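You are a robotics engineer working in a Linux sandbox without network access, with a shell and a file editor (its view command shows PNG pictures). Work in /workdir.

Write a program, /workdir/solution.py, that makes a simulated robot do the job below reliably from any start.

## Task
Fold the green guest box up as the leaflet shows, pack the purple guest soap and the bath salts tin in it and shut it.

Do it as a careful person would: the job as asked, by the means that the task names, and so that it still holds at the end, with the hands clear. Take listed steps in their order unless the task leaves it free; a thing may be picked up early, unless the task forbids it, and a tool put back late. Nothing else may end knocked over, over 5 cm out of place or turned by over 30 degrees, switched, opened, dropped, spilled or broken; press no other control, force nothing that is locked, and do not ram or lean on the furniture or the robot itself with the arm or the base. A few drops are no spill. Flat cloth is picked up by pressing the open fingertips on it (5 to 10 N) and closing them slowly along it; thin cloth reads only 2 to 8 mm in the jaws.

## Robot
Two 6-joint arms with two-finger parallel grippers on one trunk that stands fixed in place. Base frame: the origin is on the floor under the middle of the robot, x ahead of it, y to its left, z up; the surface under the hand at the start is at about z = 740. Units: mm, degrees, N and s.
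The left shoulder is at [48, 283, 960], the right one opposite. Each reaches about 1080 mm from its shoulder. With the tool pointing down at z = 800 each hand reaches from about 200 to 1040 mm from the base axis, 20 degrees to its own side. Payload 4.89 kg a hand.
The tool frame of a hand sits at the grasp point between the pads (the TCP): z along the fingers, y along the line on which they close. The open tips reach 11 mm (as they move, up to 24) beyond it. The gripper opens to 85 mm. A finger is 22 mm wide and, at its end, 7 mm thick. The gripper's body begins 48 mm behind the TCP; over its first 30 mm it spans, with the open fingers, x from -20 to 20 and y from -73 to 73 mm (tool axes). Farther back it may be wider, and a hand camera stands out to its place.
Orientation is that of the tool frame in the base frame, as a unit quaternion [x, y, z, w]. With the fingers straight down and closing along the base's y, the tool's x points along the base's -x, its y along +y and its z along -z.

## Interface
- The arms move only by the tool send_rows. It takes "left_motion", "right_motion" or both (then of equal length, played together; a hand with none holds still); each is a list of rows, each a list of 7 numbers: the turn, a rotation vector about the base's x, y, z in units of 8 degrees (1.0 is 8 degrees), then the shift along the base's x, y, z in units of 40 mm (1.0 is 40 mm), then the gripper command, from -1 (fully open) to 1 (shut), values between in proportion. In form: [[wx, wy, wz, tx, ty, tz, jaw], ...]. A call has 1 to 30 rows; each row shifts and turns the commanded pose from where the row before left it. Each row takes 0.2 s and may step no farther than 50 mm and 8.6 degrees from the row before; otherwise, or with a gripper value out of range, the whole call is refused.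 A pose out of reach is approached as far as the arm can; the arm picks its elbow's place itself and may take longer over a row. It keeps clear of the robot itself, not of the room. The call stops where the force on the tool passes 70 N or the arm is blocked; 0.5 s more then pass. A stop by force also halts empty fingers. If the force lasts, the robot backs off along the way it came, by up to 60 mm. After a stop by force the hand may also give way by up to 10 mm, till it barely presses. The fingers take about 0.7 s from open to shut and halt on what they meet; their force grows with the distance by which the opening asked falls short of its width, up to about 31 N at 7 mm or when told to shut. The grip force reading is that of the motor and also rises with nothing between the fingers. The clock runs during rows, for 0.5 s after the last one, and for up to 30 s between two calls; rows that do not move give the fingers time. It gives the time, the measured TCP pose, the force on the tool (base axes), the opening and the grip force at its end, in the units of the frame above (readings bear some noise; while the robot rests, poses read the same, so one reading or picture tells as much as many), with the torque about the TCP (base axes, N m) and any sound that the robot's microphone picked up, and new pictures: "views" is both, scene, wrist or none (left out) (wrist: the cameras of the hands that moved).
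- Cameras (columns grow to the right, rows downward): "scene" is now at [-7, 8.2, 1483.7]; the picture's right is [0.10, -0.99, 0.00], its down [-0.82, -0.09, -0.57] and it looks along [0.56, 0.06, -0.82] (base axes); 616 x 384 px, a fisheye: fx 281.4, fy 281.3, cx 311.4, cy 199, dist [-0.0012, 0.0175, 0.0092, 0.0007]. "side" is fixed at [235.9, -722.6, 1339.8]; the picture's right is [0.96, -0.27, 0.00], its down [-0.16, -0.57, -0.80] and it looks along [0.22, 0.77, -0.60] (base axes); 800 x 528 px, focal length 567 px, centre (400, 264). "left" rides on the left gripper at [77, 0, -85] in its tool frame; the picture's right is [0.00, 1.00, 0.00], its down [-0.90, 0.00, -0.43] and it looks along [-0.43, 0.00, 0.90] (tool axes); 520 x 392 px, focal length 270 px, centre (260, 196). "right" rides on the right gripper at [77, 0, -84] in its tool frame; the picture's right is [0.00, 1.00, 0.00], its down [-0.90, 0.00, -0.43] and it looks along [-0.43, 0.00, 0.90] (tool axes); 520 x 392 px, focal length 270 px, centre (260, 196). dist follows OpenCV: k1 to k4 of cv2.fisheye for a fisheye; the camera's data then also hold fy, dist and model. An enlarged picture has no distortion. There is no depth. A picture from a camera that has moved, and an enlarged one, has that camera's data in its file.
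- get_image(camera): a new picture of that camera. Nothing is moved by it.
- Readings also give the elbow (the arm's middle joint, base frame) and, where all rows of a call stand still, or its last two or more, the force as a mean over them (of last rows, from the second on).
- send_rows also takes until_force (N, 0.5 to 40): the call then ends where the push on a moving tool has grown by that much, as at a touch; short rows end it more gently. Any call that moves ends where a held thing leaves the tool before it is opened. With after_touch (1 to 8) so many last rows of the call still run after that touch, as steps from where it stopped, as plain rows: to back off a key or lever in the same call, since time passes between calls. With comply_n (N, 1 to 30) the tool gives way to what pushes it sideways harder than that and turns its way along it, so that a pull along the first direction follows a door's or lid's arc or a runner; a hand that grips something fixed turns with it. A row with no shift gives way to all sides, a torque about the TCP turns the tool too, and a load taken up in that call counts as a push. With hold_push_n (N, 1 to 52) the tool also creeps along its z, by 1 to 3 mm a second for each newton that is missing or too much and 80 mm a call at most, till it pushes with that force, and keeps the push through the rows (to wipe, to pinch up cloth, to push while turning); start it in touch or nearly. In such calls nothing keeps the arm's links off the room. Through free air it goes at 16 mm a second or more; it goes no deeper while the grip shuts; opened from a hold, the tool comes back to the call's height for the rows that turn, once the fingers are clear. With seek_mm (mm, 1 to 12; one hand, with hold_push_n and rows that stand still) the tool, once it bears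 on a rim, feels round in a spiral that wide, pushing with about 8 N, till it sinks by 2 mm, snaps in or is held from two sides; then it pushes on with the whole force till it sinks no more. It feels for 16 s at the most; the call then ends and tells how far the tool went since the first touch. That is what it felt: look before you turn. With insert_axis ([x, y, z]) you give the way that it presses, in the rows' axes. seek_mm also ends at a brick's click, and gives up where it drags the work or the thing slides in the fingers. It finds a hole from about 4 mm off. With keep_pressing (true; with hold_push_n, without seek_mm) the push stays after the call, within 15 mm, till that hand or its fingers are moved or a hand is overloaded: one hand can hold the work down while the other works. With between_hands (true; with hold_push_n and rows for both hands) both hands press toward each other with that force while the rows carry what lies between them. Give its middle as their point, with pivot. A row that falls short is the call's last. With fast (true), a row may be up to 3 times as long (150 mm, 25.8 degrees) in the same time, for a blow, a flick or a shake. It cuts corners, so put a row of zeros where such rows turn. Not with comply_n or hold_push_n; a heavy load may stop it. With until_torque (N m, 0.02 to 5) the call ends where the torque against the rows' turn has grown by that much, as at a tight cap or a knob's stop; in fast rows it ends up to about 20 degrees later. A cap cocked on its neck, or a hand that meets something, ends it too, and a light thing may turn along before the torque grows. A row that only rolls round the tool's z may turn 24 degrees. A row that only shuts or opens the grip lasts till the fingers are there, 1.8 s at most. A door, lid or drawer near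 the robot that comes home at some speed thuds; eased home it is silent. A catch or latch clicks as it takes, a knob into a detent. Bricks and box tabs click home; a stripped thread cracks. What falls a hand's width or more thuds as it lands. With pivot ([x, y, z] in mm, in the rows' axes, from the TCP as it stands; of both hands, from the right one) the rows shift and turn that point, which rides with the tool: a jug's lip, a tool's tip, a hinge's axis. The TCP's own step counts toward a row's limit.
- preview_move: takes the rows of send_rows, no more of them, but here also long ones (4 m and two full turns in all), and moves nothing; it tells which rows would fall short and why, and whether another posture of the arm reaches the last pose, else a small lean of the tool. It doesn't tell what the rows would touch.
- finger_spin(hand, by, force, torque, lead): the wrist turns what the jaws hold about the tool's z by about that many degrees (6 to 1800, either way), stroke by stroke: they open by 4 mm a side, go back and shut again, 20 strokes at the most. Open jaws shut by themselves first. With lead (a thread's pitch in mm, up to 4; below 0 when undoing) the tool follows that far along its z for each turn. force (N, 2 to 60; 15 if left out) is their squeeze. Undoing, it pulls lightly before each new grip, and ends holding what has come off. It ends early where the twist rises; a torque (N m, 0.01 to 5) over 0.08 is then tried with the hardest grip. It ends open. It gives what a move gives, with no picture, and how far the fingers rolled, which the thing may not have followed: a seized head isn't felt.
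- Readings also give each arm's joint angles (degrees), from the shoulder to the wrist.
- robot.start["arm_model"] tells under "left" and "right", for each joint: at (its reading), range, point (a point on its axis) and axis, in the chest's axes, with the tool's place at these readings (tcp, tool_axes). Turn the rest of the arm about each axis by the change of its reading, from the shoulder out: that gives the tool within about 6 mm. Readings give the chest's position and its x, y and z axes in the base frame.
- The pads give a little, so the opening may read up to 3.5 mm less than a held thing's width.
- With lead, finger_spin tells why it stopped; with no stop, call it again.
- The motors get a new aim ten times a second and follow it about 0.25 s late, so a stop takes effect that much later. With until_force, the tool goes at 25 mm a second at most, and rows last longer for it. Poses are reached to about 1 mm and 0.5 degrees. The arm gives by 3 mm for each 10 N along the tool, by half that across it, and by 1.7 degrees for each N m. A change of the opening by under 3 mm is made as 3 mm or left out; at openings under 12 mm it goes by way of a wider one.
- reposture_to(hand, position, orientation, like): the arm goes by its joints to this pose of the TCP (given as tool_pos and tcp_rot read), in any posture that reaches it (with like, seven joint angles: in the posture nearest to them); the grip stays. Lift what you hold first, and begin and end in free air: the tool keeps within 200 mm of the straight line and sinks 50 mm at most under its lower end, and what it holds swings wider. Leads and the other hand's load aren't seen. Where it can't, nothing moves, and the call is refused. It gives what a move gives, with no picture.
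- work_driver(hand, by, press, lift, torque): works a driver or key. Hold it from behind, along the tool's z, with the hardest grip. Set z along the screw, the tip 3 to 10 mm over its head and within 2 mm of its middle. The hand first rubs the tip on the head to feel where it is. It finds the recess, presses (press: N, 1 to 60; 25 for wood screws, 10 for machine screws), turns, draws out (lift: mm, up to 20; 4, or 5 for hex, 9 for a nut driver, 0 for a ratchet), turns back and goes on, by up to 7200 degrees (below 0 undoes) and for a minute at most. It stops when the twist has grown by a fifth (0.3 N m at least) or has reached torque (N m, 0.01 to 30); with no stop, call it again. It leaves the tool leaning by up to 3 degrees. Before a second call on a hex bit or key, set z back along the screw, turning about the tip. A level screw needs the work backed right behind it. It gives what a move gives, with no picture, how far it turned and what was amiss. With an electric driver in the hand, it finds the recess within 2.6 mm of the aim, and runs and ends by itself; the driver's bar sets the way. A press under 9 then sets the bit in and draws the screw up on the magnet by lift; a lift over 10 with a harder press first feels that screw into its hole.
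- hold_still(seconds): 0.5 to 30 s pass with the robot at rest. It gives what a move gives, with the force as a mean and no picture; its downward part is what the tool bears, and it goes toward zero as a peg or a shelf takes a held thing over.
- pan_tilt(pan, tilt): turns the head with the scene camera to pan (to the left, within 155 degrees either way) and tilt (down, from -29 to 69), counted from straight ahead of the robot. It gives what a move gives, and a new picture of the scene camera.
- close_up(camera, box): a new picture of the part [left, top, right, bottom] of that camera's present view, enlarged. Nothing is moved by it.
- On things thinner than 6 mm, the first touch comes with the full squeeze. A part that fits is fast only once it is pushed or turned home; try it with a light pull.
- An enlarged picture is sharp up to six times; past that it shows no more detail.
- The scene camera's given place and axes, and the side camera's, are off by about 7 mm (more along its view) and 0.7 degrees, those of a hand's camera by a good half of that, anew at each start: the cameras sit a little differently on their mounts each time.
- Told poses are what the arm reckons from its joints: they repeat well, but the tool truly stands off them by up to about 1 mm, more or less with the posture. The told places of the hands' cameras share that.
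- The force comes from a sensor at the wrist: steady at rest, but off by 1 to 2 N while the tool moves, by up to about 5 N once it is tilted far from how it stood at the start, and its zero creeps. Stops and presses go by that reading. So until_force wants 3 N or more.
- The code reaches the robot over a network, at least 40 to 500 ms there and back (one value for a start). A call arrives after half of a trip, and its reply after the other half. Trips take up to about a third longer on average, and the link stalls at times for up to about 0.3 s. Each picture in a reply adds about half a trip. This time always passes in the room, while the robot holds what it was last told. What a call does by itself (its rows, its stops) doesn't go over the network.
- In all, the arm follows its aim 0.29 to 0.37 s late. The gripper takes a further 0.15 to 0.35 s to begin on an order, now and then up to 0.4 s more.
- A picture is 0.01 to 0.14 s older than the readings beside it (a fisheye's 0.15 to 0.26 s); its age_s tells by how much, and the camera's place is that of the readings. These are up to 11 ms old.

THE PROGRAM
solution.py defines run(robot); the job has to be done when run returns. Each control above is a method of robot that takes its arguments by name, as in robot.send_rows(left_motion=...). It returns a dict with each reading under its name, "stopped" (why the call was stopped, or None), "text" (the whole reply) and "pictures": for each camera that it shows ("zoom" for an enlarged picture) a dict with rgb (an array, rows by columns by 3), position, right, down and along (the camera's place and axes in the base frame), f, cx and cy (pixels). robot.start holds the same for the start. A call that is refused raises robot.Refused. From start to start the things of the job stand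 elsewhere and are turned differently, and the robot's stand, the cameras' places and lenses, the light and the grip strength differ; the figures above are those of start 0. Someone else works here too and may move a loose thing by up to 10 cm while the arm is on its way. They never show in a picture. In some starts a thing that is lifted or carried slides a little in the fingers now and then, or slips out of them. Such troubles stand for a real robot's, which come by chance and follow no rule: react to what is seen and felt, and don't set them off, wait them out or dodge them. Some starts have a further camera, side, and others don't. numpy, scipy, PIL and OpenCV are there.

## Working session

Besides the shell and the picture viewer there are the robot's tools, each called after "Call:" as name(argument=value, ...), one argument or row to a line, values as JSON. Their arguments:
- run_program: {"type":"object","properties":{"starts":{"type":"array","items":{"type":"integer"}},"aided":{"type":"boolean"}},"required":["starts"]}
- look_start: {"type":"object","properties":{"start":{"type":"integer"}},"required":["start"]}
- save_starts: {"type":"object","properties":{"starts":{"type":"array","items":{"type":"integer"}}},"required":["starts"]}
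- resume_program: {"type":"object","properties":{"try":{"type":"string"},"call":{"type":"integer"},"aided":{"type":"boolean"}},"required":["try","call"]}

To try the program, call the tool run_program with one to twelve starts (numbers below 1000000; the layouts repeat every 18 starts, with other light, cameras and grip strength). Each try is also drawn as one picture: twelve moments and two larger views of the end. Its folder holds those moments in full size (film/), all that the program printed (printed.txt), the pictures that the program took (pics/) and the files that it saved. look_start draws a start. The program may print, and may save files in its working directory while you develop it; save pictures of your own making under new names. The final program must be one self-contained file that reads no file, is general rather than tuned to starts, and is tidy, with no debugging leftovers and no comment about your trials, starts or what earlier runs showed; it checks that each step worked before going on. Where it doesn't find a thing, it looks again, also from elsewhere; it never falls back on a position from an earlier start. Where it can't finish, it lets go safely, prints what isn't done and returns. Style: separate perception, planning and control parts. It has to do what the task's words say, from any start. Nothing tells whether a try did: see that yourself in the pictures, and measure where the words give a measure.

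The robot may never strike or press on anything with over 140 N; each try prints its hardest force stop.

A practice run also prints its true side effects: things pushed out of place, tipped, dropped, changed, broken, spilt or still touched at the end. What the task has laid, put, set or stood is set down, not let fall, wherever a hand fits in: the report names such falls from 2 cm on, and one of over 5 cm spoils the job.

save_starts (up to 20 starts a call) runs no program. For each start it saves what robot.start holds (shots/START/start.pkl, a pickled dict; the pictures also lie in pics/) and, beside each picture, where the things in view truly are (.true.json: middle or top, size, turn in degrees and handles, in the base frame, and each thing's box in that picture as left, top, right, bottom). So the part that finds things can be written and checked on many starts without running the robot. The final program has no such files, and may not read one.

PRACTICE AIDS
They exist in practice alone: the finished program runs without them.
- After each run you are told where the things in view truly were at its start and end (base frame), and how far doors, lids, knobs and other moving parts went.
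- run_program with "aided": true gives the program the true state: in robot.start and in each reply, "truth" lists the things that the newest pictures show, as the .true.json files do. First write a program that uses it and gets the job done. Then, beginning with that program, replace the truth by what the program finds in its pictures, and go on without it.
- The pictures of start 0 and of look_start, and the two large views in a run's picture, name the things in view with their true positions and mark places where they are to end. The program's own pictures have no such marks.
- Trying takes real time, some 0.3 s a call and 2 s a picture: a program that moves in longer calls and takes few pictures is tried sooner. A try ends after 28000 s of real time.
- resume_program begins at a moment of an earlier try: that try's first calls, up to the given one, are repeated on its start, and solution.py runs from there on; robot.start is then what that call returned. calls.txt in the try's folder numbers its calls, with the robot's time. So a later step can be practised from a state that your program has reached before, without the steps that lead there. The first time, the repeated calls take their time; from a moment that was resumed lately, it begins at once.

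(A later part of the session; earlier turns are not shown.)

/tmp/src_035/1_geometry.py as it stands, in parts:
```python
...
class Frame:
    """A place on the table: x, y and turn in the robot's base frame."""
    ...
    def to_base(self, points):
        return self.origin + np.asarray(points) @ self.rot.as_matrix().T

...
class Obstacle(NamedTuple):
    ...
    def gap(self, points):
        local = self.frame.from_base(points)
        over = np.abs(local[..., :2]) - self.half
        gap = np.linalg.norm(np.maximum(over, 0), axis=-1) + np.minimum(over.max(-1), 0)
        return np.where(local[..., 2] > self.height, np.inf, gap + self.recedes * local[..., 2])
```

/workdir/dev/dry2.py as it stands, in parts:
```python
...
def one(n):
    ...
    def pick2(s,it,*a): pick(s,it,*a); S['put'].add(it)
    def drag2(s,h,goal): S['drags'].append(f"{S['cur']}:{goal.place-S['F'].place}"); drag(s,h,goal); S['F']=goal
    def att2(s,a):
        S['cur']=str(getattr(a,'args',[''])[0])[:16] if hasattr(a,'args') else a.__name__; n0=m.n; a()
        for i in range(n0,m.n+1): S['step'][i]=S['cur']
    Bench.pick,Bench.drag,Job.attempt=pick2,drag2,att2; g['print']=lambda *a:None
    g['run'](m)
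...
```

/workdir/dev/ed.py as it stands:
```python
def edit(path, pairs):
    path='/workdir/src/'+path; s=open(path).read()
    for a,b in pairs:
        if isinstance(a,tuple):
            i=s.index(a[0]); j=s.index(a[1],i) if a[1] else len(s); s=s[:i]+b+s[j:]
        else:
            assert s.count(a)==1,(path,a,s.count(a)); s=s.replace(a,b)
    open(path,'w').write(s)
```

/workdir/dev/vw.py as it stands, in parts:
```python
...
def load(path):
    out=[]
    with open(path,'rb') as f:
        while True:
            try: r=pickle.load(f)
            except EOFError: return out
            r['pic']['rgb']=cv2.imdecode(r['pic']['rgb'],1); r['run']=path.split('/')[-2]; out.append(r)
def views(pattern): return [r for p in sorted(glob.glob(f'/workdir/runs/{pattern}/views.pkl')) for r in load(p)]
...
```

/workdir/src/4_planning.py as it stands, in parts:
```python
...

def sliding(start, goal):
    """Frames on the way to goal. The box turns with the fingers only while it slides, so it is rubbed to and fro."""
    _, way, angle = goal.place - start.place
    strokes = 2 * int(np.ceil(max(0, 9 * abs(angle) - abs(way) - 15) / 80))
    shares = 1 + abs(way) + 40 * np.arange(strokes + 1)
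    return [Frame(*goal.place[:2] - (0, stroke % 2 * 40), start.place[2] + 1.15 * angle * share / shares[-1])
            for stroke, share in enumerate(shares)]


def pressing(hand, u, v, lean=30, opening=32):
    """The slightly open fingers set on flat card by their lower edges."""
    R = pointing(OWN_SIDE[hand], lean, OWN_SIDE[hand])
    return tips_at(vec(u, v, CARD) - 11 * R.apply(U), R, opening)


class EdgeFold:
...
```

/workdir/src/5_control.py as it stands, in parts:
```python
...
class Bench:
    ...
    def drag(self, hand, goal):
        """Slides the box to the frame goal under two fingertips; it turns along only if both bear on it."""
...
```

```bash
cd /workdir; cat > dev/leaf.py <<'E'
import sys,pickle,numpy as np
for run in sys.argv[1:]:
    f=open(f'/workdir/runs/{run}/views.pkl','rb'); last=None
    print('==',run)
    while True:
        try: r=pickle.load(f)
        except EOFError: break
        for k,t in r['seen'].items():
            if 'leaflet' in k:
                cur=(tuple(t['centre']),t['yaw'],t.get('tilt'))
                if cur!=last: print(r['n'],r['step'],r['cam'],k,cur,t['size'], 'box',r['true'] is not None and np.round(r['true'],1))
                last=cur; ln=r['n']
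E
python3 dev/leaf.py 035_start6 035_start3 035_start7 035_start8 033_start6; python3 - <<'E'
import pickle
f=open('/workdir/runs/035_start6/views.pkl','rb')
while True:
    try: r=pickle.load(f)
    except EOFError: break
    if r['n']<100: print(r['n'],r['cam'],[ (t['centre'],t['yaw']) for k,t in r['seen'].items() if 'leaflet' in k], r['true'])
E
cat dev/dry.py | head -90
```

```text
== 035_start6
3 survey  scene guest box leaflet ((677.0, -287.0, 873.0), -105.0, 0) [420.0, 193.0, 265.0] box [ 362.2 -219.1   19.1]
43 fold_edge far side right guest box leaflet ((679.0, -287.0, 873.0), -105.0, 0) [420.0, 193.0, 265.0] box [ 384.1 -201.2    4.3]
96 fold_ear far back ear right guest box leaflet ((680.0, -287.0, 873.0), -105.0, 0) [420.0, 193.0, 265.0] box [ 424.  -216.3  -11. ]
== 035_start3
7 survey  right guest box leaflet ((745.0, -129.0, 873.0), -95.0, 0) [420.0, 193.0, 265.0] box [ 393.7 -115.5   26.9]
== 035_start7
43 fold_edge far side right guest box leaflet ((785.0, -119.0, 873.0), -82.0, 0) [420.0, 193.0, 265.0] box [ 459.6 -100.6    5.3]
== 035_start8
3 survey  scene guest box leaflet ((709.0, -241.0, 873.0), -94.0, 0) [420.0, 193.0, 265.0] box [ 388. -210.   -9.]
== 033_start6
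3 survey  scene guest box leaflet ((677.0, -287.0, 873.0), -105.0, 0) [420.0, 193.0, 265.0] box [ 362.2 -219.1   19.1]
50 fold_edge far side right guest box leaflet ((679.0, -287.0, 873.0), -105.0, 0) [420.0, 193.0, 265.0] box [ 388.8 -201.5    1. ]
3 scene [([677.0, -287.0, 873.0], -105.0)] [ 362.23394265 -219.1063506    19.07542915]
5 right [] [ 362.2573173  -219.04414728   19.10632937]
7 right [([677.0, -287.0, 873.0], -105.0)] [ 362.21076496 -219.08210855   19.08153896]
9 right [] [ 362.21305048 -219.05394896   19.09495611]
12 left [([677.0, -287.0, 873.0], -105.0)] [ 362.21076496 -219.08210855   19.08153896]
14 left [] [ 362.20695343 -219.04196506   19.05604579]
16 left [] [ 362.21023019 -219.07118756   19.05618725]
18 left [] [ 362.21023019 -219.07118756   19.05618725]
24 left [] [ 383.00033586 -201.04081279    3.87722571]
26 left [] [ 383.00033586 -201.04081279    3.87722571]
30 right [] [ 383.00452742 -201.31980357    3.81061503]
38 right [] [ 384.74320566 -201.9032617     4.17860588]
43 right [([679.0, -287.0, 873.0], -105.0)] [ 384.0562204  -201.22528337    4.34635552]
50 right [([679.0, -287.0, 873.0], -105.0)] [ 383.56115881 -201.73592114    4.04793268]
54 left [] [ 383.6193826  -201.67958504    4.11802239]
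60 left [] [ 434.75205881 -183.56744033  -11.69912865]
62 left [] [ 434.75205881 -183.56744033  -11.69912865]
70 left [] [ 438.76854268 -180.35236226  -11.83328238]
72 left [] [ 438.71273783 -180.30549545  -11.89172481]
76 right [] [ 439.02543086 -180.43998741  -11.92015187]
78 right [] [ 442.53078263 -182.22699302   -9.17814605]
82 left [] [ 442.64772962 -181.9591035    -9.16760108]
90 left [] [ 423.66394617 -216.10389218  -11.02333733]
92 left [] [ 423.66394617 -216.10389218  -11.02333733]
96 right [([680.0, -287.0, 873.0], -105.0)] [ 423.95034196 -216.27882869  -10.95012427]
98 right [] [ 423.20463562 -216.91121738  -11.31155681]
"""dry run of solution.py with a kinematic mock: joint limits, arm-arm and leaflet clearance"""
import sys,json,glob,pickle,numpy as np,os
sys.path.insert(0,'/workdir/dev'); import kin
from scipy.spatial.transform import Rotation as Rot
class Mock:
    def __init__(s,n):
        s.start=pickle.load(open(f'/workdir/shots/{n}/start.pkl','rb')); th={}
        for f in glob.glob(f'/workdir/shots/{n}/pics/*.true.json'):
            for t in json.load(open(f))['things']: th[t['name']]=t
        s.start['truth']=list(th.values()); s.st=dict(s.start); s.st['text']=''; s.st['stopped']=None; s.arm={h:kin.Arm(h) for h in('left','right')}
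        s.p={h:np.array(s.start[h+'_tool_pos']) for h in s.arm}; s.R={h:Rot.from_quat(s.start[h+'_tcp_rot']) for h in s.arm}
        s.q={h:np.array(s.start[h+'_joint angles'])[kin.IDX] for h in s.arm}; s.w={h:85 for h in s.arm}; s.n=0; s.rep=[]; s.t=0
        L=th['guest box leaflet']; a=np.radians(L['yaw']+90); s.ld=np.array([np.cos(a),np.sin(a),0]); s.lc=np.array([*L['centre'][:2],740])-96.5*s.ld
    def leaf(s,caps):
        best=(1e9,'')
        for n,(a,b,r) in caps.items():
            for p in (a,(a+b)/2,b):
                d=p-s.lc; x=d@s.ld; y=abs(d@np.cross([0,0,1],s.ld)); t=np.clip((x*185+d[2]*265)/(185**2+265**2),0,1)
                best=min(best,(np.linalg.norm([x-185*t,d[2]-265*t,max(0,y-210)])-r,n))
        return best
    def send_rows(s,left_motion=None,right_motion=None,**kw):
        s.n+=1; M={h:m for h,m in(('left',left_motion),('right',right_motion)) if m}; N=len(next(iter(M.values()))); s.t+=N*.2+.9
        for i in range(N):
            for h,m in M.items():
                r=np.array(m[i]); s.p[h]=s.p[h]+40*r[3:6]; s.R[h]=Rot.from_rotvec(np.radians(8*r[:3]))*s.R[h]; s.w[h]=85*(1-r[6])/2
                s.q[h],e=s.arm[h].ik(s.p[h],s.R[h],s.q[h]); lim=s.arm[h].lim; mg=np.minimum(s.q[h]-lim[:,0],lim[:,1]-s.q[h]); mg[4]=min(mg[4],abs(s.q[h][4]))
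                s.rep.append(('joint',mg.min() if e<1 else -99,s.n,f'{h} j{mg.argmin()}'))
            C={h:s.arm[h].capsules(s.q[h],s.w[h]) for h in s.arm}
            d,nm=kin.clearance(C['left'],C['right']); s.rep.append(('arms',d,s.n,nm))
            for h in M:
                d,nm=s.leaf(C[h]); s.rep.append(('leaflet',d,s.n,h+' '+nm))
                s.rep.append(('table',)+min((min(a[2],b[2])-r-740,s.n,h+' '+n) for n,(a,b,r) in C[h].items() if n[0]!='f' and n!='link2'))
        for h in s.arm:
            s.st.update({h+'_tool_pos':list(s.p[h]),h+'_tcp_rot':list(s.R[h].as_quat()),h+'_gripper_width':round(s.w[h],1),h+'_contact_force':[0,0,0]})
        s.st['clock']=round(s.t,1); return s.st
    def get_image(s,camera): s.n+=1; return s.st
    def close_up(s,**k): s.n+=1; return {**s.st,'pictures':{'zoom':None}}
    def hold_still(s,**k): s.n+=1; return s.st
if __name__=='__main__':
    import runpy; os.makedirs('/tmp/dry',exist_ok=True); os.chdir('/tmp/dry')
    for n in ([int(a) for a in sys.argv[1:]] or range(18)):
        if os.path.exists('log.txt'): os.remove('log.txt')
        m=Mock(n); g={}; exec(open('/workdir/solution.py').read(),g); g['DRY']=True; g['run'](m)
        print(n,f't={m.t:.0f}',*[f'{k} {r[1]:.0f} #{r[2]} {r[3]};' for k in('joint','arms','leaflet','table') for r in [min(x for x in m.rep if x[0]==k)]])
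        if os.environ.get('V'):
            for k,lim in(('arms',25),('joint',8),('leaflet',30),('table',15)):
                calls=sorted({x[2] for x in m.rep if x[0]==k and x[1]<lim})
                if calls: print('  ',k,*[f'#{c}:{r[1]:.0f}({r[3]})' for c in calls for r in [min(x for x in m.rep if x[0]==k and x[2]==c)]])
```

View /workdir/runs/035_start6/film/01_51s.png

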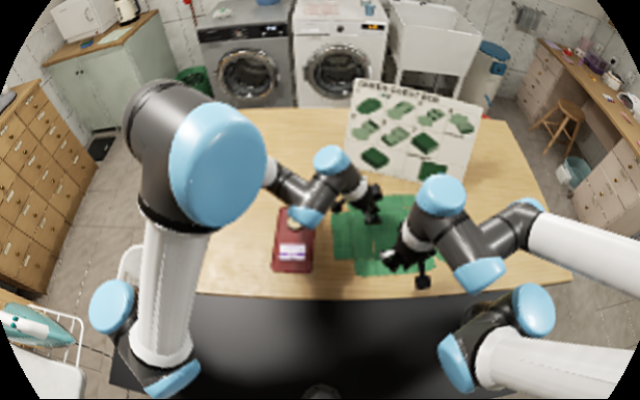

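```bash
cd /workdir; python3 - <<'E'
exec(open('dev/ed.py').read())
edit('4_planning.py',[
(("def sliding(start, goal):","def pressing("),
'''def sliding(start, goal):
    """Frames on the way to goal.

    The box turns with the fingers only while it slides, so it is rubbed to and fro, at the end of
    the way that is nearer to the robot.
    """
    (x, y, _), (_, way, angle) = goal.place, goal.place - start.place
    strokes = 2 * int(np.ceil(max(0, 9 * abs(angle) - abs(way) - 15) / 80))
    shares = 1 + abs(way) + 40 * np.arange(strokes + 1)
    turns = start.place[2] + 1.15 * angle * shares / shares[-1]
    return ([Frame(min(x, start.place[0]), y - stroke % 2 * 40, yaw) for stroke, yaw in enumerate(turns)]
            + [Frame(x, y, turns[-1])])


'''),
])
s=open('dev/dry2.py').read()
s=s.replace("""    def drag2(s,h,goal): S['drags'].append(f"{S['cur']}:{goal.place-S['F'].place}"); drag(s,h,goal); S['F']=goal
""","""    def drag2(s,h,goal):
        fr=[S['F'].place]+[f.place for f in g['sliding'](S['F'],goal)]; sh=g['box_shape'](s.box.angles); pts=np.vstack([*sh.values(),*(g['rim_points'](o,15)[0] for o in sh.values())])
        gaps=[[o.gap(Frame(*(a+(b-a)*t)).to_base(pts)).min() for o in S['job'].placer.obstacles] for a,b in zip(fr,fr[1:]) for t in (0,.25,.5,.75,1)]
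        S['drags'].append(f"{S['cur']}:{goal.place-S['F'].place}g{np.array(gaps[0])}{np.min(gaps,0)}"); drag(s,h,goal); S['F']=goal
""").replace("        S['cur']=str(","        S['job']=s; S['cur']=str(")
open('dev/dry2.py','w').write(s)
E
time python3 dev/dry2.py 2>&1 | cut -c1-420
```

```text
0 [439. -79.  -1.] t=351 joint 8 near wing/right j2; arms 9 roll_front_wall/link/w3; leaflet 30 far side/right f-1; table 34 crease_back_wall/right link; near side:[  18. -120.   13.]g[59. 23.][59. 23.]
1 [ 392. -130.    3.] t=421 joint 8 near wing/right j2; arms 9 roll_front_wall/link/w3; leaflet 20 far wing/right f1; table 34 crease_back_wall/right link; near side:[ 6.  0. -6.]g[42. 22.][36. 15.] far side:[-30.   0.   0.]g[37. 16.][37. 16.] near back ear:[30. 20.  3.]g[37. 70.][20. 29.] inner wall:[ 12. -20.  -6.]g[20. 31.][20. 31.] near wing:[ 18. 100.  -6.]g[145.  37.][36. 33.] crease_back_wall:[0. 0. 9.]g[37. 3
2 [343. -28.  -6.] t=364 joint 8 near wing/right j2; arms 9 roll_front_wall/link/w3; leaflet 25 far wing/right f-1; table 34 crease_back_wall/right link; near side:[ 30. -20.  -6.]g[ 3. 74.][ 3. 34.] near wing:[-24.  80.  21.]g[118.  93.][51. 41.]
3 [ 394. -116.   27.] t=341 joint 8 near wing/right j2; arms 9 roll_front_wall/link/w3; leaflet 15 far wing/right f-1; table 34 crease_back_wall/right link;
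4 [ 408. -194.  -27.] t=356 joint 7 near wing/right j2; arms 9 roll_front_wall/link/w3; leaflet 26 far side/right f-1; table 34 crease_back_wall/right link; near side:[30.  0. 45.]g[54. 40.][44. 39.]
5 [ 400. -186.    7.] t=372 joint 5 near wing/right j2; arms 9 roll_front_wall/link/w3; leaflet 24 far wing/right f-1; table 34 crease_back_wall/right link; near back ear:[18. 20. 11.]g[27. 75.][22. 15.] far wing:[-6.  0. -9.]g[84. 20.][84. 20.]
6 [ 362. -219.   19.] t=418 joint 7 near wing/right j2; arms 9 roll_front_wall/link/w3; leaflet 25 near front ear/right f-1; table 34 crease_back_wall/right link; near side:[ 12.  20. -22.]g[50. -8.][30. -8.] near back ear:[66. 20. -9.]g[43. 40.][11. 17.] inner wall:[-24. -40.   0.]g[12. 12.][12. 12.] near wing:[ 24. 160.   9.]g[162.  24.][12. 11.] far wing:[-54. -20.   3.]g[12. 16.][12. 16.]
7 [440. -99.   1.] t=350 joint 9 near wing/right j2; arms 9 roll_front_wall/link/w3; leaflet 61 far side/right f-1; table 34 crease_back_wall/right link; near side:[18.  0.  5.]g[ 47. 103.][42. 93.]
8 [ 388. -210.   -9.] t=366 joint 6 near wing/right j2; arms 9 roll_front_wall/link/w3; leaflet 7 far wing/right f-1; table 34 crease_back_wall/right link; near back ear:[-12. 100.  36.]g[ 95. 125.][26. 29.]
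9 [401. -24.   8.] t=361 joint 6 near wing/right j2; arms 9 roll_front_wall/link/w3; leaflet 10 far wing/right link2; table 34 crease_back_wall/right link; far side:[ -12. -120.   19.]g[19. 31.][19. 18.]
10 [365. -28. -15.] t=354 joint 8 crease_back_wall/right j2; arms 9 roll_front_wall/link/w3; leaflet 19 far wing/right f-1; table 34 crease_back_wall/right link; near wing:[18. 40. 18.]g[159. 127.][95. 48.]
11 [430. -29. -27.] t=356 joint 8 near wing/right j2; arms 9 roll_front_wall/link/w3; leaflet 55 far side/right f1; table 34 crease_back_wall/right link; near side:[ 0.  0. 24.]g[52. 38.][52. 38.]
12 [ 346. -151.   -5.] t=379 joint 8 near wing/right j2; arms 9 roll_front_wall/link/w3; leaflet 26 inner wall/left f1; table 34 crease_back_wall/right link; near back ear:[66. 20. -4.]g[ 52. 106.][21. 58.] near wing:[ 18. 100.  -3.]g[132.  56.][26. 56.] crease_back_wall:[0. 0. 9.]g[26. 64.][26. 64.]
13 [ 401. -231.   -7.] t=387 joint 7 near wing/right j2; arms 9 roll_front_wall/link/w3; leaflet 29 far wing/right f-1; table 34 crease_back_wall/right link; near back ear:[ 78. -20.  -2.]g[ 15. 100.][15. 28.] near wing:[-72. 100.  33.]g[134.  27.][18. 20.] far wing:[-12.   0.  -6.]g[24. 29.][19. 29.]
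14 [391. -32.  -1.] t=361 joint 7 Item(name='soap'/left j2; arms 9 roll_front_wall/link/w3; leaflet 21 far side/right f1; table 34 crease_back_wall/right link; near side:[12.  0. -2.]g[42. 42.][42. 27.] near wing:[12.  0.  9.]g[154.  86.][150.  48.]
15 [400. -30.   0.] t=361 joint 6 near wing/right j2; arms 9 roll_front_wall/link/w3; leaflet 15 far side/right f1; table 34 crease_back_wall/right link; near side:[12.  0. -3.]g[34. 51.][30. 34.] crease_back_wall:[0. 0. 3.]g[143.  89.][143.  89.]
16 [ 343. -212.   17.] t=372 joint 8 near wing/right j2; arms 9 roll_front_wall/link/w3; leaflet 21 far wing/right f-1; table 34 crease_back_wall/right link; near side:[ 24. 100.  10.]g[111.  63.][33. 23.] near wing:[-6. 60.  0.]g[85. 26.][61. 26.] far wing:[-6.  0. -3.]g[61. 37.][61. 37.]
17 [ 413. -187.   14.] t=361 joint 7 near wing/right j2; arms 9 roll_front_wall/link/w3; leaflet 23 far wing/right f1; table 34 crease_back_wall/right link; near back ear:[ 30. -80.   4.]g[23. 74.][23. 44.]
real	2m49.578s
user	2m45.387s
sys	0m4.232s
```

```bash
cd /workdir; for s in 3 7; do echo == $s; awk '/== pack soap/{p=1} p' runs/035_start$s/log.txt | grep -v 'park t\|lift_off t' | cut -c1-200 ; done
```

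```text
== 3
#180 == pack soap t384
  #183 search t398 L(237.9 334.8 169.4) e(-1.1 -0.6 -0.6) F(-0 -1 0) w85.0 
#184 ITEM soap floor 5.0 (-2.6 -2.1 -0.4) ('true', '(232.9 289.6 14.0)', 0)
  #185 fetch t400 L(230.2 289.8 85.3) e(0.6 0.6 0.2) F(0 -1 0) w76.3 
#186 ITEM soap floor 5.0 (-2.2 -3.5 -0.1) ('true', '(232.9 289.6 14.0)', 0)
  #187 pick t402 L(228.8 288.1 35.2) e(-0.6 0.4 -0.1) F(-0 -1 0) w62.5 
  #188 pick t404 L(229.0 287.8 15.7) e(-0.4 0.1 0.4) F(0 -1 0) w62.5 
  #189 pick t407 L(228.9 287.8 12.5) e(-0.5 0.1 0.5) F(0 -0 1) w46.0  left_mean force: [0.42, -0.28, 0.52] right_mean force: [0.35, -0.07, 0.35]
  #190 carry t411 L(-30.4 -2.9 72.2) e(-0.5 0.1 -0.4) F(0 0 -0) w46.0 
#191 LOC err(-1.2 -2.2 0.4) truemoved(3.6 1.1 -0.5) BW=26 FBE=92 FFE=90 FS=91 FW=90 IW=90 NBE=92 NFE=90 NS=89 NW=95 WT=89 0.3s
#192 ITEM soap floor 65.18927643134361 (-2.2 -3.3 0.4) ('true', '(-28.9 -0.2 74.0)', 0)
  #193 carry t413 L(-30.0 -3.2 73.0) e(0.6 -0.1 0.4) F(0 -0 -0) w46.0 
  #194 set_down t415 L(-29.8 -3.5 33.0) e(0.7 -0.4 0.5) F(0 -0 -0) w46.0 
  #195 set_down t417 L(-30.4 -3.6 9.0) e(0.0 0.0 0.0) F(-0 -1 0) w46.0 stopped in row 1 (left hand): the force on the tool changed by as much as was asked; the commanded pose now lies on the row's lin
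  #196 set_down t419 L(-30.2 -3.6 100.2) e(0.3 0.1 0.1) F(-0 -0 -0) w52.4 
#197 LOC err(-1.3 -2.2 0.4) truemoved(1.2 2.2 -0.4) BW=26 FBE=92 FFE=90 FS=91 FW=90 IW=90 NBE=92 NFE=90 NS=89 NW=95 WT=89 0.3s
#198 ITEM soap floor 1.5 (-0.1 -1.7 0.4) ('true', '(-27.6 -2.0 11.0)', 0)
#198 == pack tin t419
  #199 search t424 L(235.4 337.3 170.8) e(-0.5 0.1 0.8) F(-0 -0 0) w85.0 
#200 ITEM tin floor 5.0 (-0.3 -2.2 -36.0) ('true', '(205.4 384.3 14.0)', 0)
  #201 fetch t425 L(204.4 382.0 85.3) e(0.3 -0.5 0.2) F(-0 -1 0) w80.3 
#202 ITEM tin floor 5.0 (-0.8 -2.2 -36.0) ('true', '(205.4 384.3 14.0)', 0)
  #203 pick t428 L(203.3 383.0 36.3) e(-0.4 0.1 -0.1) F(-0 -0 0) w66.0 
  #204 pick t429 L(203.4 383.6 16.5) e(-0.3 0.7 0.1) F(-0 -1 0) w66.0 
  #205 pick t432 L(203.4 383.6 13.2) e(-0.3 0.6 0.3) F(-0 -0 0) w49.5  left_mean force: [0.27, -0.69, 0.39] right_mean force: [0.06, 0.33, 0.36]
  #206 carry t436 L(38.5 -2.2 72.0) e(-0.6 0.7 -0.6) F(0 -0 -0) w49.5 
#207 LOC FAIL truemoved(1.3 2.2 -0.4) BW=26 FBE=92 FFE=90 FS=91 FW=95 FW=90 IW=90 NBE=92 NFE=90 NS=89 WT=89 0.3s
  #208 find_box t439 L(9.9 -95.3 203.0) e(-0.1 -0.3 -0.1) F(-0 -1 -1) w49.5 
#209 LOC err(-2.0 -1.9 0.5) truemoved(1.3 2.2 -0.4) BW=26 FBE=92 FS=91 FW=95 F=41 FW=90 IW=90 NBE=92 NS=89 NW=95 WT=89 0.3s
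#210 ITEM tin floor 195.05139341307432 None ('true', '(11.7 -94.3 204.0)', 0)
  #211 carry t442 L(39.4 -3.4 73.2) e(0.4 -0.4 0.6) F(-0 -1 -0) w49.5 
  #212 set_down t443 L(39.7 -3.0 34.1) e(0.8 0.0 0.7) F(-0 -0 -0) w49.5 
  #213 set_down t445 L(39.7 -3.4 10.2) e(0.0 0.0 0.0) F(-0 -0 0) w49.5 stopped in row 1 (left hand): the force on the tool changed by as much as was asked; the commanded pose now lies on the row's lin
  #214 set_down t448 L(39.5 -2.9 100.5) e(-0.3 0.5 0.3) F(-0 -0 -0) w56.8 
#215 LOC FAIL truemoved(2.0 1.9 -0.5) BW=26 FBE=92 FFE=90 FS=91 FW=95 FW=90 IW=90 NBE=92 NFE=90 NS=89 WT=89 0.2s
  #216 find_box t450 L(9.8 -95.3 203.8) e(-0.3 -0.3 -0.7) F(-0 -1 0) w56.8 
#217 LOC err(-2.2 -1.9 0.6) truemoved(2.0 1.9 -0.5) BW=26 FBE=92 FS=91 FW=95 F=41 FW=90 IW=90 NBE=92 NS=89 NW=95 WT=89 0.3s
#218 ITEM tin floor 1.5 (0.1 -1.5 -36.0) ('true', '(41.4 -1.9 12.0)', 0)
#218 == shut_lid  t450
  #219 hold_for t454 L(48.2 64.5 125.0) e(0.3 -0.3 1.3) F(-0 -2 2) w31.7 
#220 LOC err(-1.7 -2.5 0.1) truemoved(2.2 1.8 -0.6) BW=26 FBE=92 FFE=90 FS=91 FW=95 FW=90 IW=90 NBE=92 NFE=90 NS=89 WT=89 0.3s
  #221 press t456 L(48.4 64.4 64.6) e(0.3 -0.7 -1.0) F(0 -2 2) w31.7 T-0.00 
  #222 press t458 L(48.5 63.9 55.1) e(0.4 -0.9 9.2) F(-1 -1 24) w33.2 T0.16 
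  #223 shut_lid t461 R(-50.0 -245.4 121.5) e(0.0 0.3 -0.3) F(-1 0 -0) w85.0  | FBE=92 FFE=90 FS=91 FW=95 F=41 FW=90 IW=90 NFE=90 NS=89 NW=95 WT=89 (1.7 2.4 -0.1)
#225 LOC err(-0.8 -1.0 -0.1) truemoved(1.7 2.4 -0.1) FBE=92 FFE=90 FS=91 FW=95 F=41 FW=90 IW=90 NFE=90 NS=89 NW=95 WT=89 0.2s
  #226 shut_lid t464 R(-50.5 -189.2 81.2) e(-0.4 -0.1 0.5) F(-1 1 -1) w85.0  | BW=26 FBE=92 FFE=90 FS=91 FW=95 F=41 FW=90 IW=90 NFE=90 NW=95 WT=89 (0.9 1.2 0.0)
  #228 shut_lid t466 R(-50.3 -127.9 151.6) e(-0.2 -0.2 0.2) F(-0 -0 -1) w85.0  | FBE=92 FFE=90 FS=91 FW=95 F=41 FW=90 IW=90 L=3 NBE=92 NFE=90 NW=95 WT=89 (0.8 1.1 0.0)
  #230 shut_lid t468 R(-50.3 -29.1 168.8) e(-0.3 -0.5 0.7) F(-1 0 -0) w85.0  | FBE=92 FFE=90 FS=91 FW=95 F=42 FW=90 IW=90 L=7 NBE=92 NFE=90 NW=95 WT=89 (0.8 1.1 0.0)
  #232 shut_lid t470 R(-50.6 21.8 148.3) e(-0.6 -0.4 1.2) F(0 -1 -0) w85.0  | FBE=92 FFE=90 FS=91 FW=95 F=42 FW=90 IW=90 L=35 NFE=90 NS=89 NW=95 WT=89 (0.8 1.0 0.1)
  #234 shut_lid t471 R(-50.4 30.8 139.1) e(-0.4 -0.8 1.0) F(-0 -0 -0) w85.0  | FBE=92 FFE=90 FS=91 FW=95 F=42 FW=90 IW=90 L=42 NFE=90 NS=89 NW=95 WT=89 (0.8 1.0 0.1)
  #236 shut_lid t474 R(-49.8 21.3 121.1) e(0.2 -0.7 0.8) F(0 1 1) w57.6  | FFE=90 FS=91 FW=95 F=65 FW=90 IW=90 L=44 NBE=92 NFE=90 NS=89 NW=95 WT=89 (0.8 1.0 0.1)
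  #238 shut_lid t476 R(-50.4 14.0 91.1) e(-0.4 -0.4 0.5) F(1 1 1) w57.6  | FFE=90 FS=91 FW=95 F=100 FW=90 IW=90 L=62 NBE=89 NFE=90 NS=89 NW=95 WT=89 (0.8 1.0 0.1)
  #240 shut_lid t477 R(-50.3 15.1 85.0) e(-0.2 -0.1 0.8) F(1 1 2) w57.6  | FFE=90 FS=91 FW=95 F=104 FW=90 IW=90 L=64 NBE=89 NFE=90 NS=89 NW=95 WT=89 (0.8 1.0 0.1)
  #242 shut_lid t479 R(-50.7 19.6 71.5) e(-0.6 -0.2 1.1) F(-0 1 3) w58.1  | FFE=90 FS=91 FW=95 F=104 FW=90 IW=90 L=74 NBE=89 NFE=90 NS=89 NW=95 WT=89 (0.8 1.0 0.1)
  #244 shut_lid t481 R(-50.4 40.0 72.0) e(-0.3 -0.4 0.6) F(0 -2 2) w85.0  | FFE=90 FS=91 FW=95 F=99 FW=90 IW=90 L=75 NBE=90 NFE=90 NS=89 NW=95 WT=89 (0.8 1.0 0.1)
  #246 shut_lid t483 R(-51.0 46.5 54.4) e(-1.0 0.3 0.5) F(-0 -0 2) w85.0  | FFE=90 FS=91 FW=95 F=89 FW=90 IW=90 L=91 NBE=90 NFE=90 NS=89 NW=95 WT=89 (0.8 1.0 0.1)
  #248 shut_lid t485 R(-50.9 45.8 134.1) e(-0.9 -0.6 0.2) F(0 0 -0) w85.0  | FBE=90 FFE=90 FS=91 FW=95 F=88 FW=90 IW=90 L=92 NFE=90 NS=89 NW=95 WT=89 (0.8 1.0 0.1)
  #252 shut_lid t492 R(13.8 -0.6 140.4) e(-1.2 -0.6 0.4) F(-0 0 0) w85.0 
#253 LOC FAIL truemoved(0.8 1.1 -0.1) BW=89 FBE=90 FFE=90 FS=91 FW=95 F=88 FW=90 IW=90 L=92 NBE=90 NW=95 WT=89 0.3s
#253 RANGE lid 92 true 91.9 1.1s
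== 7
#208 == pack soap t423
  #211 search t436 L(89.6 286.0 168.9) e(-0.5 -0.1 -0.9) F(-0 -0 0) w84.7 
#212 ITEM soap floor 5.0 (0.7 -1.0 -1.0) ('true', '(115.0 272.5 14.0)', 0)
  #213 fetch t440 L(114.4 271.3 84.8) e(-0.9 0.0 0) F(0 -0 1) w75.5 
#214 ITEM soap floor 5.0 (2.5 -3.1 0) ('true', '(115.0 272.5 14.0)', 0)
  #215 pick t442 L(116.8 268.8 34.7) e(0.0 -0.2 -0.3) F(0 1 0) w61.4 
  #216 pick t443 L(116.9 268.5 15.4) e(0.2 -0.5 0.4) F(-0 1 1) w61.4 
  #217 pick t445 L(117.0 268.6 12.3) e(0.2 -0.4 0.3) F(-0 1 1) w45.9  left_mean force: [-0.34, 0.79, 1.16] right_mean force: [-0.32, -0.54, 0.28]
  #218 carry t449 L(-30.2 -3.4 72.6) e(-0.2 -0.3 0.0) F(0 0 -0) w45.9 
#219 LOC err(2.2 -1.6 -0.2) truemoved(-0.2 0.5 -0.5) BW=27 FBE=93 FFE=90 FS=91 FW=90 IW=90 NBE=93 NFE=90 NS=91 NW=95 WT=89 0.2s
#220 ITEM soap floor 65.58927677546305 (-0.6 -1.8 1.7) ('true', '(-29.9 -2.1 74.0)', 0)
  #221 carry t451 L(-30.6 -2.7 72.3) e(0.6 0.3 -0.3) F(-0 0 0) w45.9 
  #222 set_down t452 L(-30.9 -2.7 32.2) e(0.1 0.3 -0.3) F(-0 -0 -1) w45.9 
  #223 set_down t454 L(-30.8 -2.8 9.0) e(0.0 0.0 0.0) F(-0 0 1) w45.9 stopped in row 1 (left hand): the force on the tool changed by as much as was asked; the commanded pose now lies on the row's line
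  #224 set_down t456 L(-31.1 -2.6 100.3) e(-0.3 0.3 0.2) F(-0 -0 0) w52.5 
#225 LOC err(1.5 -0.2 -0.1) truemoved(-2.2 1.6 0.2) BW=27 FBE=93 FFE=90 FS=91 FW=90 IW=90 NBE=93 NFE=90 NS=91 NW=95 WT=89 0.3s
#226 ITEM soap floor 1.5 (2.0 -1.5 0.2) ('true', '(-29.2 -3.5 11.0)', 0)
#226 == pack tin t456
  #227 search t459 L(85.9 286.9 170.3) e(-0.1 0.2 0.3) F(-1 -1 0) w85.0 
#228 ITEM tin floor 5.0 (2.3 -0.3 -79.0) ('true', '(17.7 297.1 14.0)', 0)
  #229 fetch t461 L(20.0 296.6 84.7) e(0.1 0.3 -0.4) F(-0 -0 0) w80.3 
#230 ITEM tin floor 5.0 (1.8 -0.8 -79.0) ('true', '(17.7 297.1 14.0)', 0)
  #231 pick t462 L(19.0 295.7 36.5) e(-0.4 -0.4 0) F(-0 -1 0) w66.2 
  #232 pick t464 L(19.1 295.7 16.6) e(-0.3 -0.4 0.1) F(-0 -0 1) w66.2 
  #233 pick t466 L(19.1 295.7 12.4) e(-0.3 -0.4 0.1) F(-0 -0 1) w46.2  left_mean force: [-0.14, -0.29, 0.59] right_mean force: [-0.47, -0.89, 0.29]
#233 !! Trouble the tin was not gripped 
  #234 let_go t467 R(-111.0 -424.1 249.9) e(0.4 0.5 -0.1) F(-0 -1 0) w0.0 
  #235 let_go t470 L(19.1 296.1 200.0) e(-0.2 -0.1 0) F(1 1 -0) w60.3 
  #236 let_go t471 L(60.9 438.1 250.5) e(-0.2 -0.2 0.5) F(-0 -0 0) w0.0 
#236 == pack tin t471
  #237 search t473 L(86.1 285.7 169.9) e(0.2 -1.0 0.1) F(-0 0 1) w84.7 
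#238 ITEM tin floor 5.0 (1.1 -1.2 -81.0) ('true', '(104.8 263.4 14.0)', 0)
  #239 fetch t474 L(104.8 261.9 84.7) e(-0.8 -0.1 -0.2) F(-1 0 1) w79.9 
#240 ITEM tin floor 5.0 (2.1 -0.7 -81.0) ('true', '(104.8 263.4 14.0)', 0)
  #241 pick t476 L(107.0 263.2 36.5) e(0.3 0.9 0.1) F(0 -0 0) w65.9 
  #242 pick t478 L(107.6 263.1 16.4) e(0.9 0.7 0) F(1 -0 0) w65.9 
  #243 pick t480 L(107.4 263.0 13.2) e(0.8 0.7 0.2) F(0 -1 0) w50.0  left_mean force: [0.38, -0.4, 0.34] right_mean force: [-0.32, -0.21, 0.12]
  #244 carry t483 L(39.9 -2.7 72.7) e(0.8 0.4 0) F(-0 0 -1) w50.0 
#245 LOC FAIL truemoved(-1.5 0.2 0.1) BW=27 FBE=93 FFE=90 FS=91 FW=95 FW=90 IW=90 NBE=93 NFE=90 NS=91 WT=89 0.5s
  #246 find_box t485 L(10.1 -94.3 202.9) e(0.2 0.6 -0.3) F(-0 -0 -1) w50.0 
#247 LOC err(1.6 -1.4 -0.2) truemoved(-1.5 0.2 0.1) BW=27 FBE=93 FS=91 FW=95 F=42 FW=90 IW=90 NBE=93 NS=91 NW=95 WT=89 0.4s
#248 ITEM tin floor 194.8514362203628 (1.0 -1.0 -81.0) ('true', '(8.7 -93.4 205.0)', 0)
  #249 carry t488 L(39.8 -3.5 73.2) e(0.2 -0.5 0.5) F(-0 -1 -0) w50.0 
  #250 set_down t489 L(39.4 -3.3 33.8) e(-0.2 -0.2 0.3) F(-0 0 -0) w50.0 
  #251 set_down t491 L(39.3 -3.4 10.5) e(0.0 0.0 0.0) F(0 0 1) w50.0 stopped in row 1 (left hand): the force on the tool changed by as much as was asked; the commanded pose now lies on the row's line,
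  #252 set_down t494 L(39.4 -3.1 100.2) e(0.1 0.3 0.2) F(-0 -0 -0) w55.9 
#253 LOC FAIL truemoved(-1.6 1.4 0.2) BW=27 FBE=93 FFE=90 FS=91 FW=95 FW=90 IW=90 NBE=93 NFE=90 NS=91 WT=89 0.2s
  #254 find_box t496 L(10.0 -95.0 204.5) e(0.1 -0.1 0.2) F(1 0 -0) w55.9 
#255 LOC err(1.5 -0.6 -0.2) truemoved(-1.6 1.4 0.2) BW=27 FBE=93 FS=91 FW=95 F=42 FW=90 IW=90 NBE=93 NS=91 NW=95 WT=89 0.3s
#256 ITEM tin floor 1.5 (1.4 0.4 -81.0) ('true', '(37.9 -4.2 12.0)', 0)
#256 == shut_lid  t496
  #257 hold_for t499 L(48.4 64.4 123.4) e(0.4 -0.5 -0.3) F(-2 1 3) w31.8 
#258 LOC err(0.9 -1.3 -0.4) truemoved(-1.5 0.6 0.2) BW=27 FBE=93 FFE=90 FS=91 FW=95 FW=90 IW=90 NBE=93 NFE=90 NS=91 WT=89 0.3s
  #259 press t501 L(47.6 65.5 65.2) e(-0.3 0.4 -0.4) F(-2 1 3) w31.8 T-0.33 
  #260 press t502 L(48.5 64.4 54.8) e(0.5 -0.4 8.9) F(-3 2 26) w33.3 T-0.07 
  #261 shut_lid t505 R(-49.8 -244.8 123.8) e(0.2 0.5 0.3) F(2 -1 1) w85.0  | FBE=93 FFE=90 FS=91 FW=95 F=42 FW=90 IW=90 NFE=90 NS=91 NW=95 WT=89 (-0.9 1.4 0.3)
#263 LOC err(1.9 -0.8 -0.3) truemoved(-0.9 1.4 0.3) FBE=93 FFE=90 FS=91 FW=95 F=42 FW=90 IW=90 NFE=90 NS=91 NW=95 WT=89 0.2s
  #264 shut_lid t508 R(-49.6 -189.8 82.2) e(0.4 -1.0 -0.2) F(1 -1 1) w85.0  | BW=27 FBE=93 FFE=90 FS=91 FW=95 F=42 FW=90 IW=90 NFE=90 NW=95 WT=89 (-1.8 0.7 0.4)
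  #266 shut_lid t510 R(-50.5 -128.4 150.7) e(-0.6 -0.7 -0.6) F(1 -1 1) w85.0  | FBE=93 FFE=90 FS=91 FW=95 F=42 FW=90 IW=90 L=2 NBE=93 NFE=90 NW=95 WT=89 (-1.9 0.8 0.3)
  #268 shut_lid t511 R(-50.0 -29.4 167.9) e(0 -0.8 -0.2) F(2 -1 1) w85.0  | FBE=93 FFE=90 FS=91 FW=95 F=42 FW=90 IW=90 L=7 NBE=93 NFE=90 NW=95 WT=89 (-1.9 0.8 0.3)
  #270 shut_lid t513 R(-50.1 20.8 146.2) e(-0.1 -1.3 -0.8) F(1 -1 2) w85.0  | FBE=93 FFE=90 FS=91 FW=95 F=42 FW=90 IW=90 L=36 NFE=90 NS=91 NW=95 WT=89 (-1.9 0.8 0.3)
  #272 shut_lid t515 R(-50.7 31.4 136.9) e(-0.8 -0.3 -1.3) F(2 -2 1) w85.0  | FBE=93 FFE=90 FS=91 FW=95 F=42 FW=90 IW=90 L=44 NFE=90 NS=91 NW=95 WT=89 (-1.9 0.8 0.3)
  #274 shut_lid t517 R(-50.0 21.2 119.8) e(-0.2 -0.8 -0.5) F(0 -0 1) w57.7  | FFE=90 FS=91 FW=95 F=64 FW=90 IW=90 L=45 NBE=93 NFE=90 NS=91 NW=95 WT=89 (-1.9 0.8 0.3)
  #276 shut_lid t518 R(-50.1 14.5 90.3) e(-0.3 0.0 -0.5) F(-0 0 1) w58.1  | FFE=90 FS=91 FW=95 F=99 FW=90 IW=90 L=63 NBE=91 NFE=90 NS=91 NW=95 WT=89 (-1.9 0.8 0.3)
  #278 shut_lid t520 R(-50.3 15.2 83.6) e(-0.4 0.0 -0.8) F(0 2 1) w58.1  | FFE=90 FS=91 FW=95 F=104 FW=90 IW=90 L=66 NBE=90 NFE=90 NS=91 NW=95 WT=89 (-1.9 0.8 0.3)
  #280 shut_lid t522 R(-50.2 19.7 69.8) e(-0.3 -0.2 -0.6) F(-0 0 2) w58.1  | FFE=90 FS=91 FW=95 F=104 FW=90 IW=90 L=76 NBE=90 NFE=90 NS=91 NW=95 WT=89 (-1.9 0.8 0.3)
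  #282 shut_lid t523 R(-50.4 39.8 71.1) e(-0.5 -0.6 -0.3) F(-0 -2 2) w85.0  | FFE=90 FS=91 FW=95 F=101 FW=90 IW=90 L=74 NBE=90 NFE=90 NS=91 NW=95 WT=89 (-1.9 0.8 0.3)
  #284 shut_lid t525 R(-50.2 46.2 53.3) e(-0.2 -0.2 -0.6) F(-0 -0 1) w85.0  | FFE=90 FS=91 FW=95 F=88 FW=90 IW=90 L=93 NBE=90 NFE=90 NS=91 NW=95 WT=89 (-1.9 0.8 0.3)
  #286 shut_lid t527 R(-50.3 46.2 132.9) e(-0.4 -0.2 -0.8) F(-0 -0 -1) w84.7  | FBE=90 FFE=90 FS=91 FW=95 F=86 FW=90 IW=90 L=94 NFE=90 NS=91 NW=95 WT=89 (-1.9 0.8 0.3)
  #290 shut_lid t532 R(14.6 -1.1 139.6) e(-0.5 -1.1 -0.3) F(-0 -1 -1) w84.7 
#291 LOC FAIL truemoved(-2.2 -0.1 -0.2) BW=88 FBE=90 FFE=90 FS=91 FW=95 F=86 FW=90 IW=90 L=94 NBE=90 NW=95 WT=89 0.2s
#291 RANGE lid -1 true 93.8 0.9s
  #292 measure t534 R(-25.8 0.7 141.6) e(0.8 0.7 -1.5) F(1 -0 -1) w84.7 
#293 LOC err(1.0 -0.9 0.1) truemoved(-2.2 -0.2 -0.4) BW=88 FFE=90 FW=95 F=86 FW=90 IW=90 L=94 NBE=90 NFE=90 NS=91 NW=95 WT=89 0.3s
#293 RANGE lid 93 true 93.8 1.1s
```

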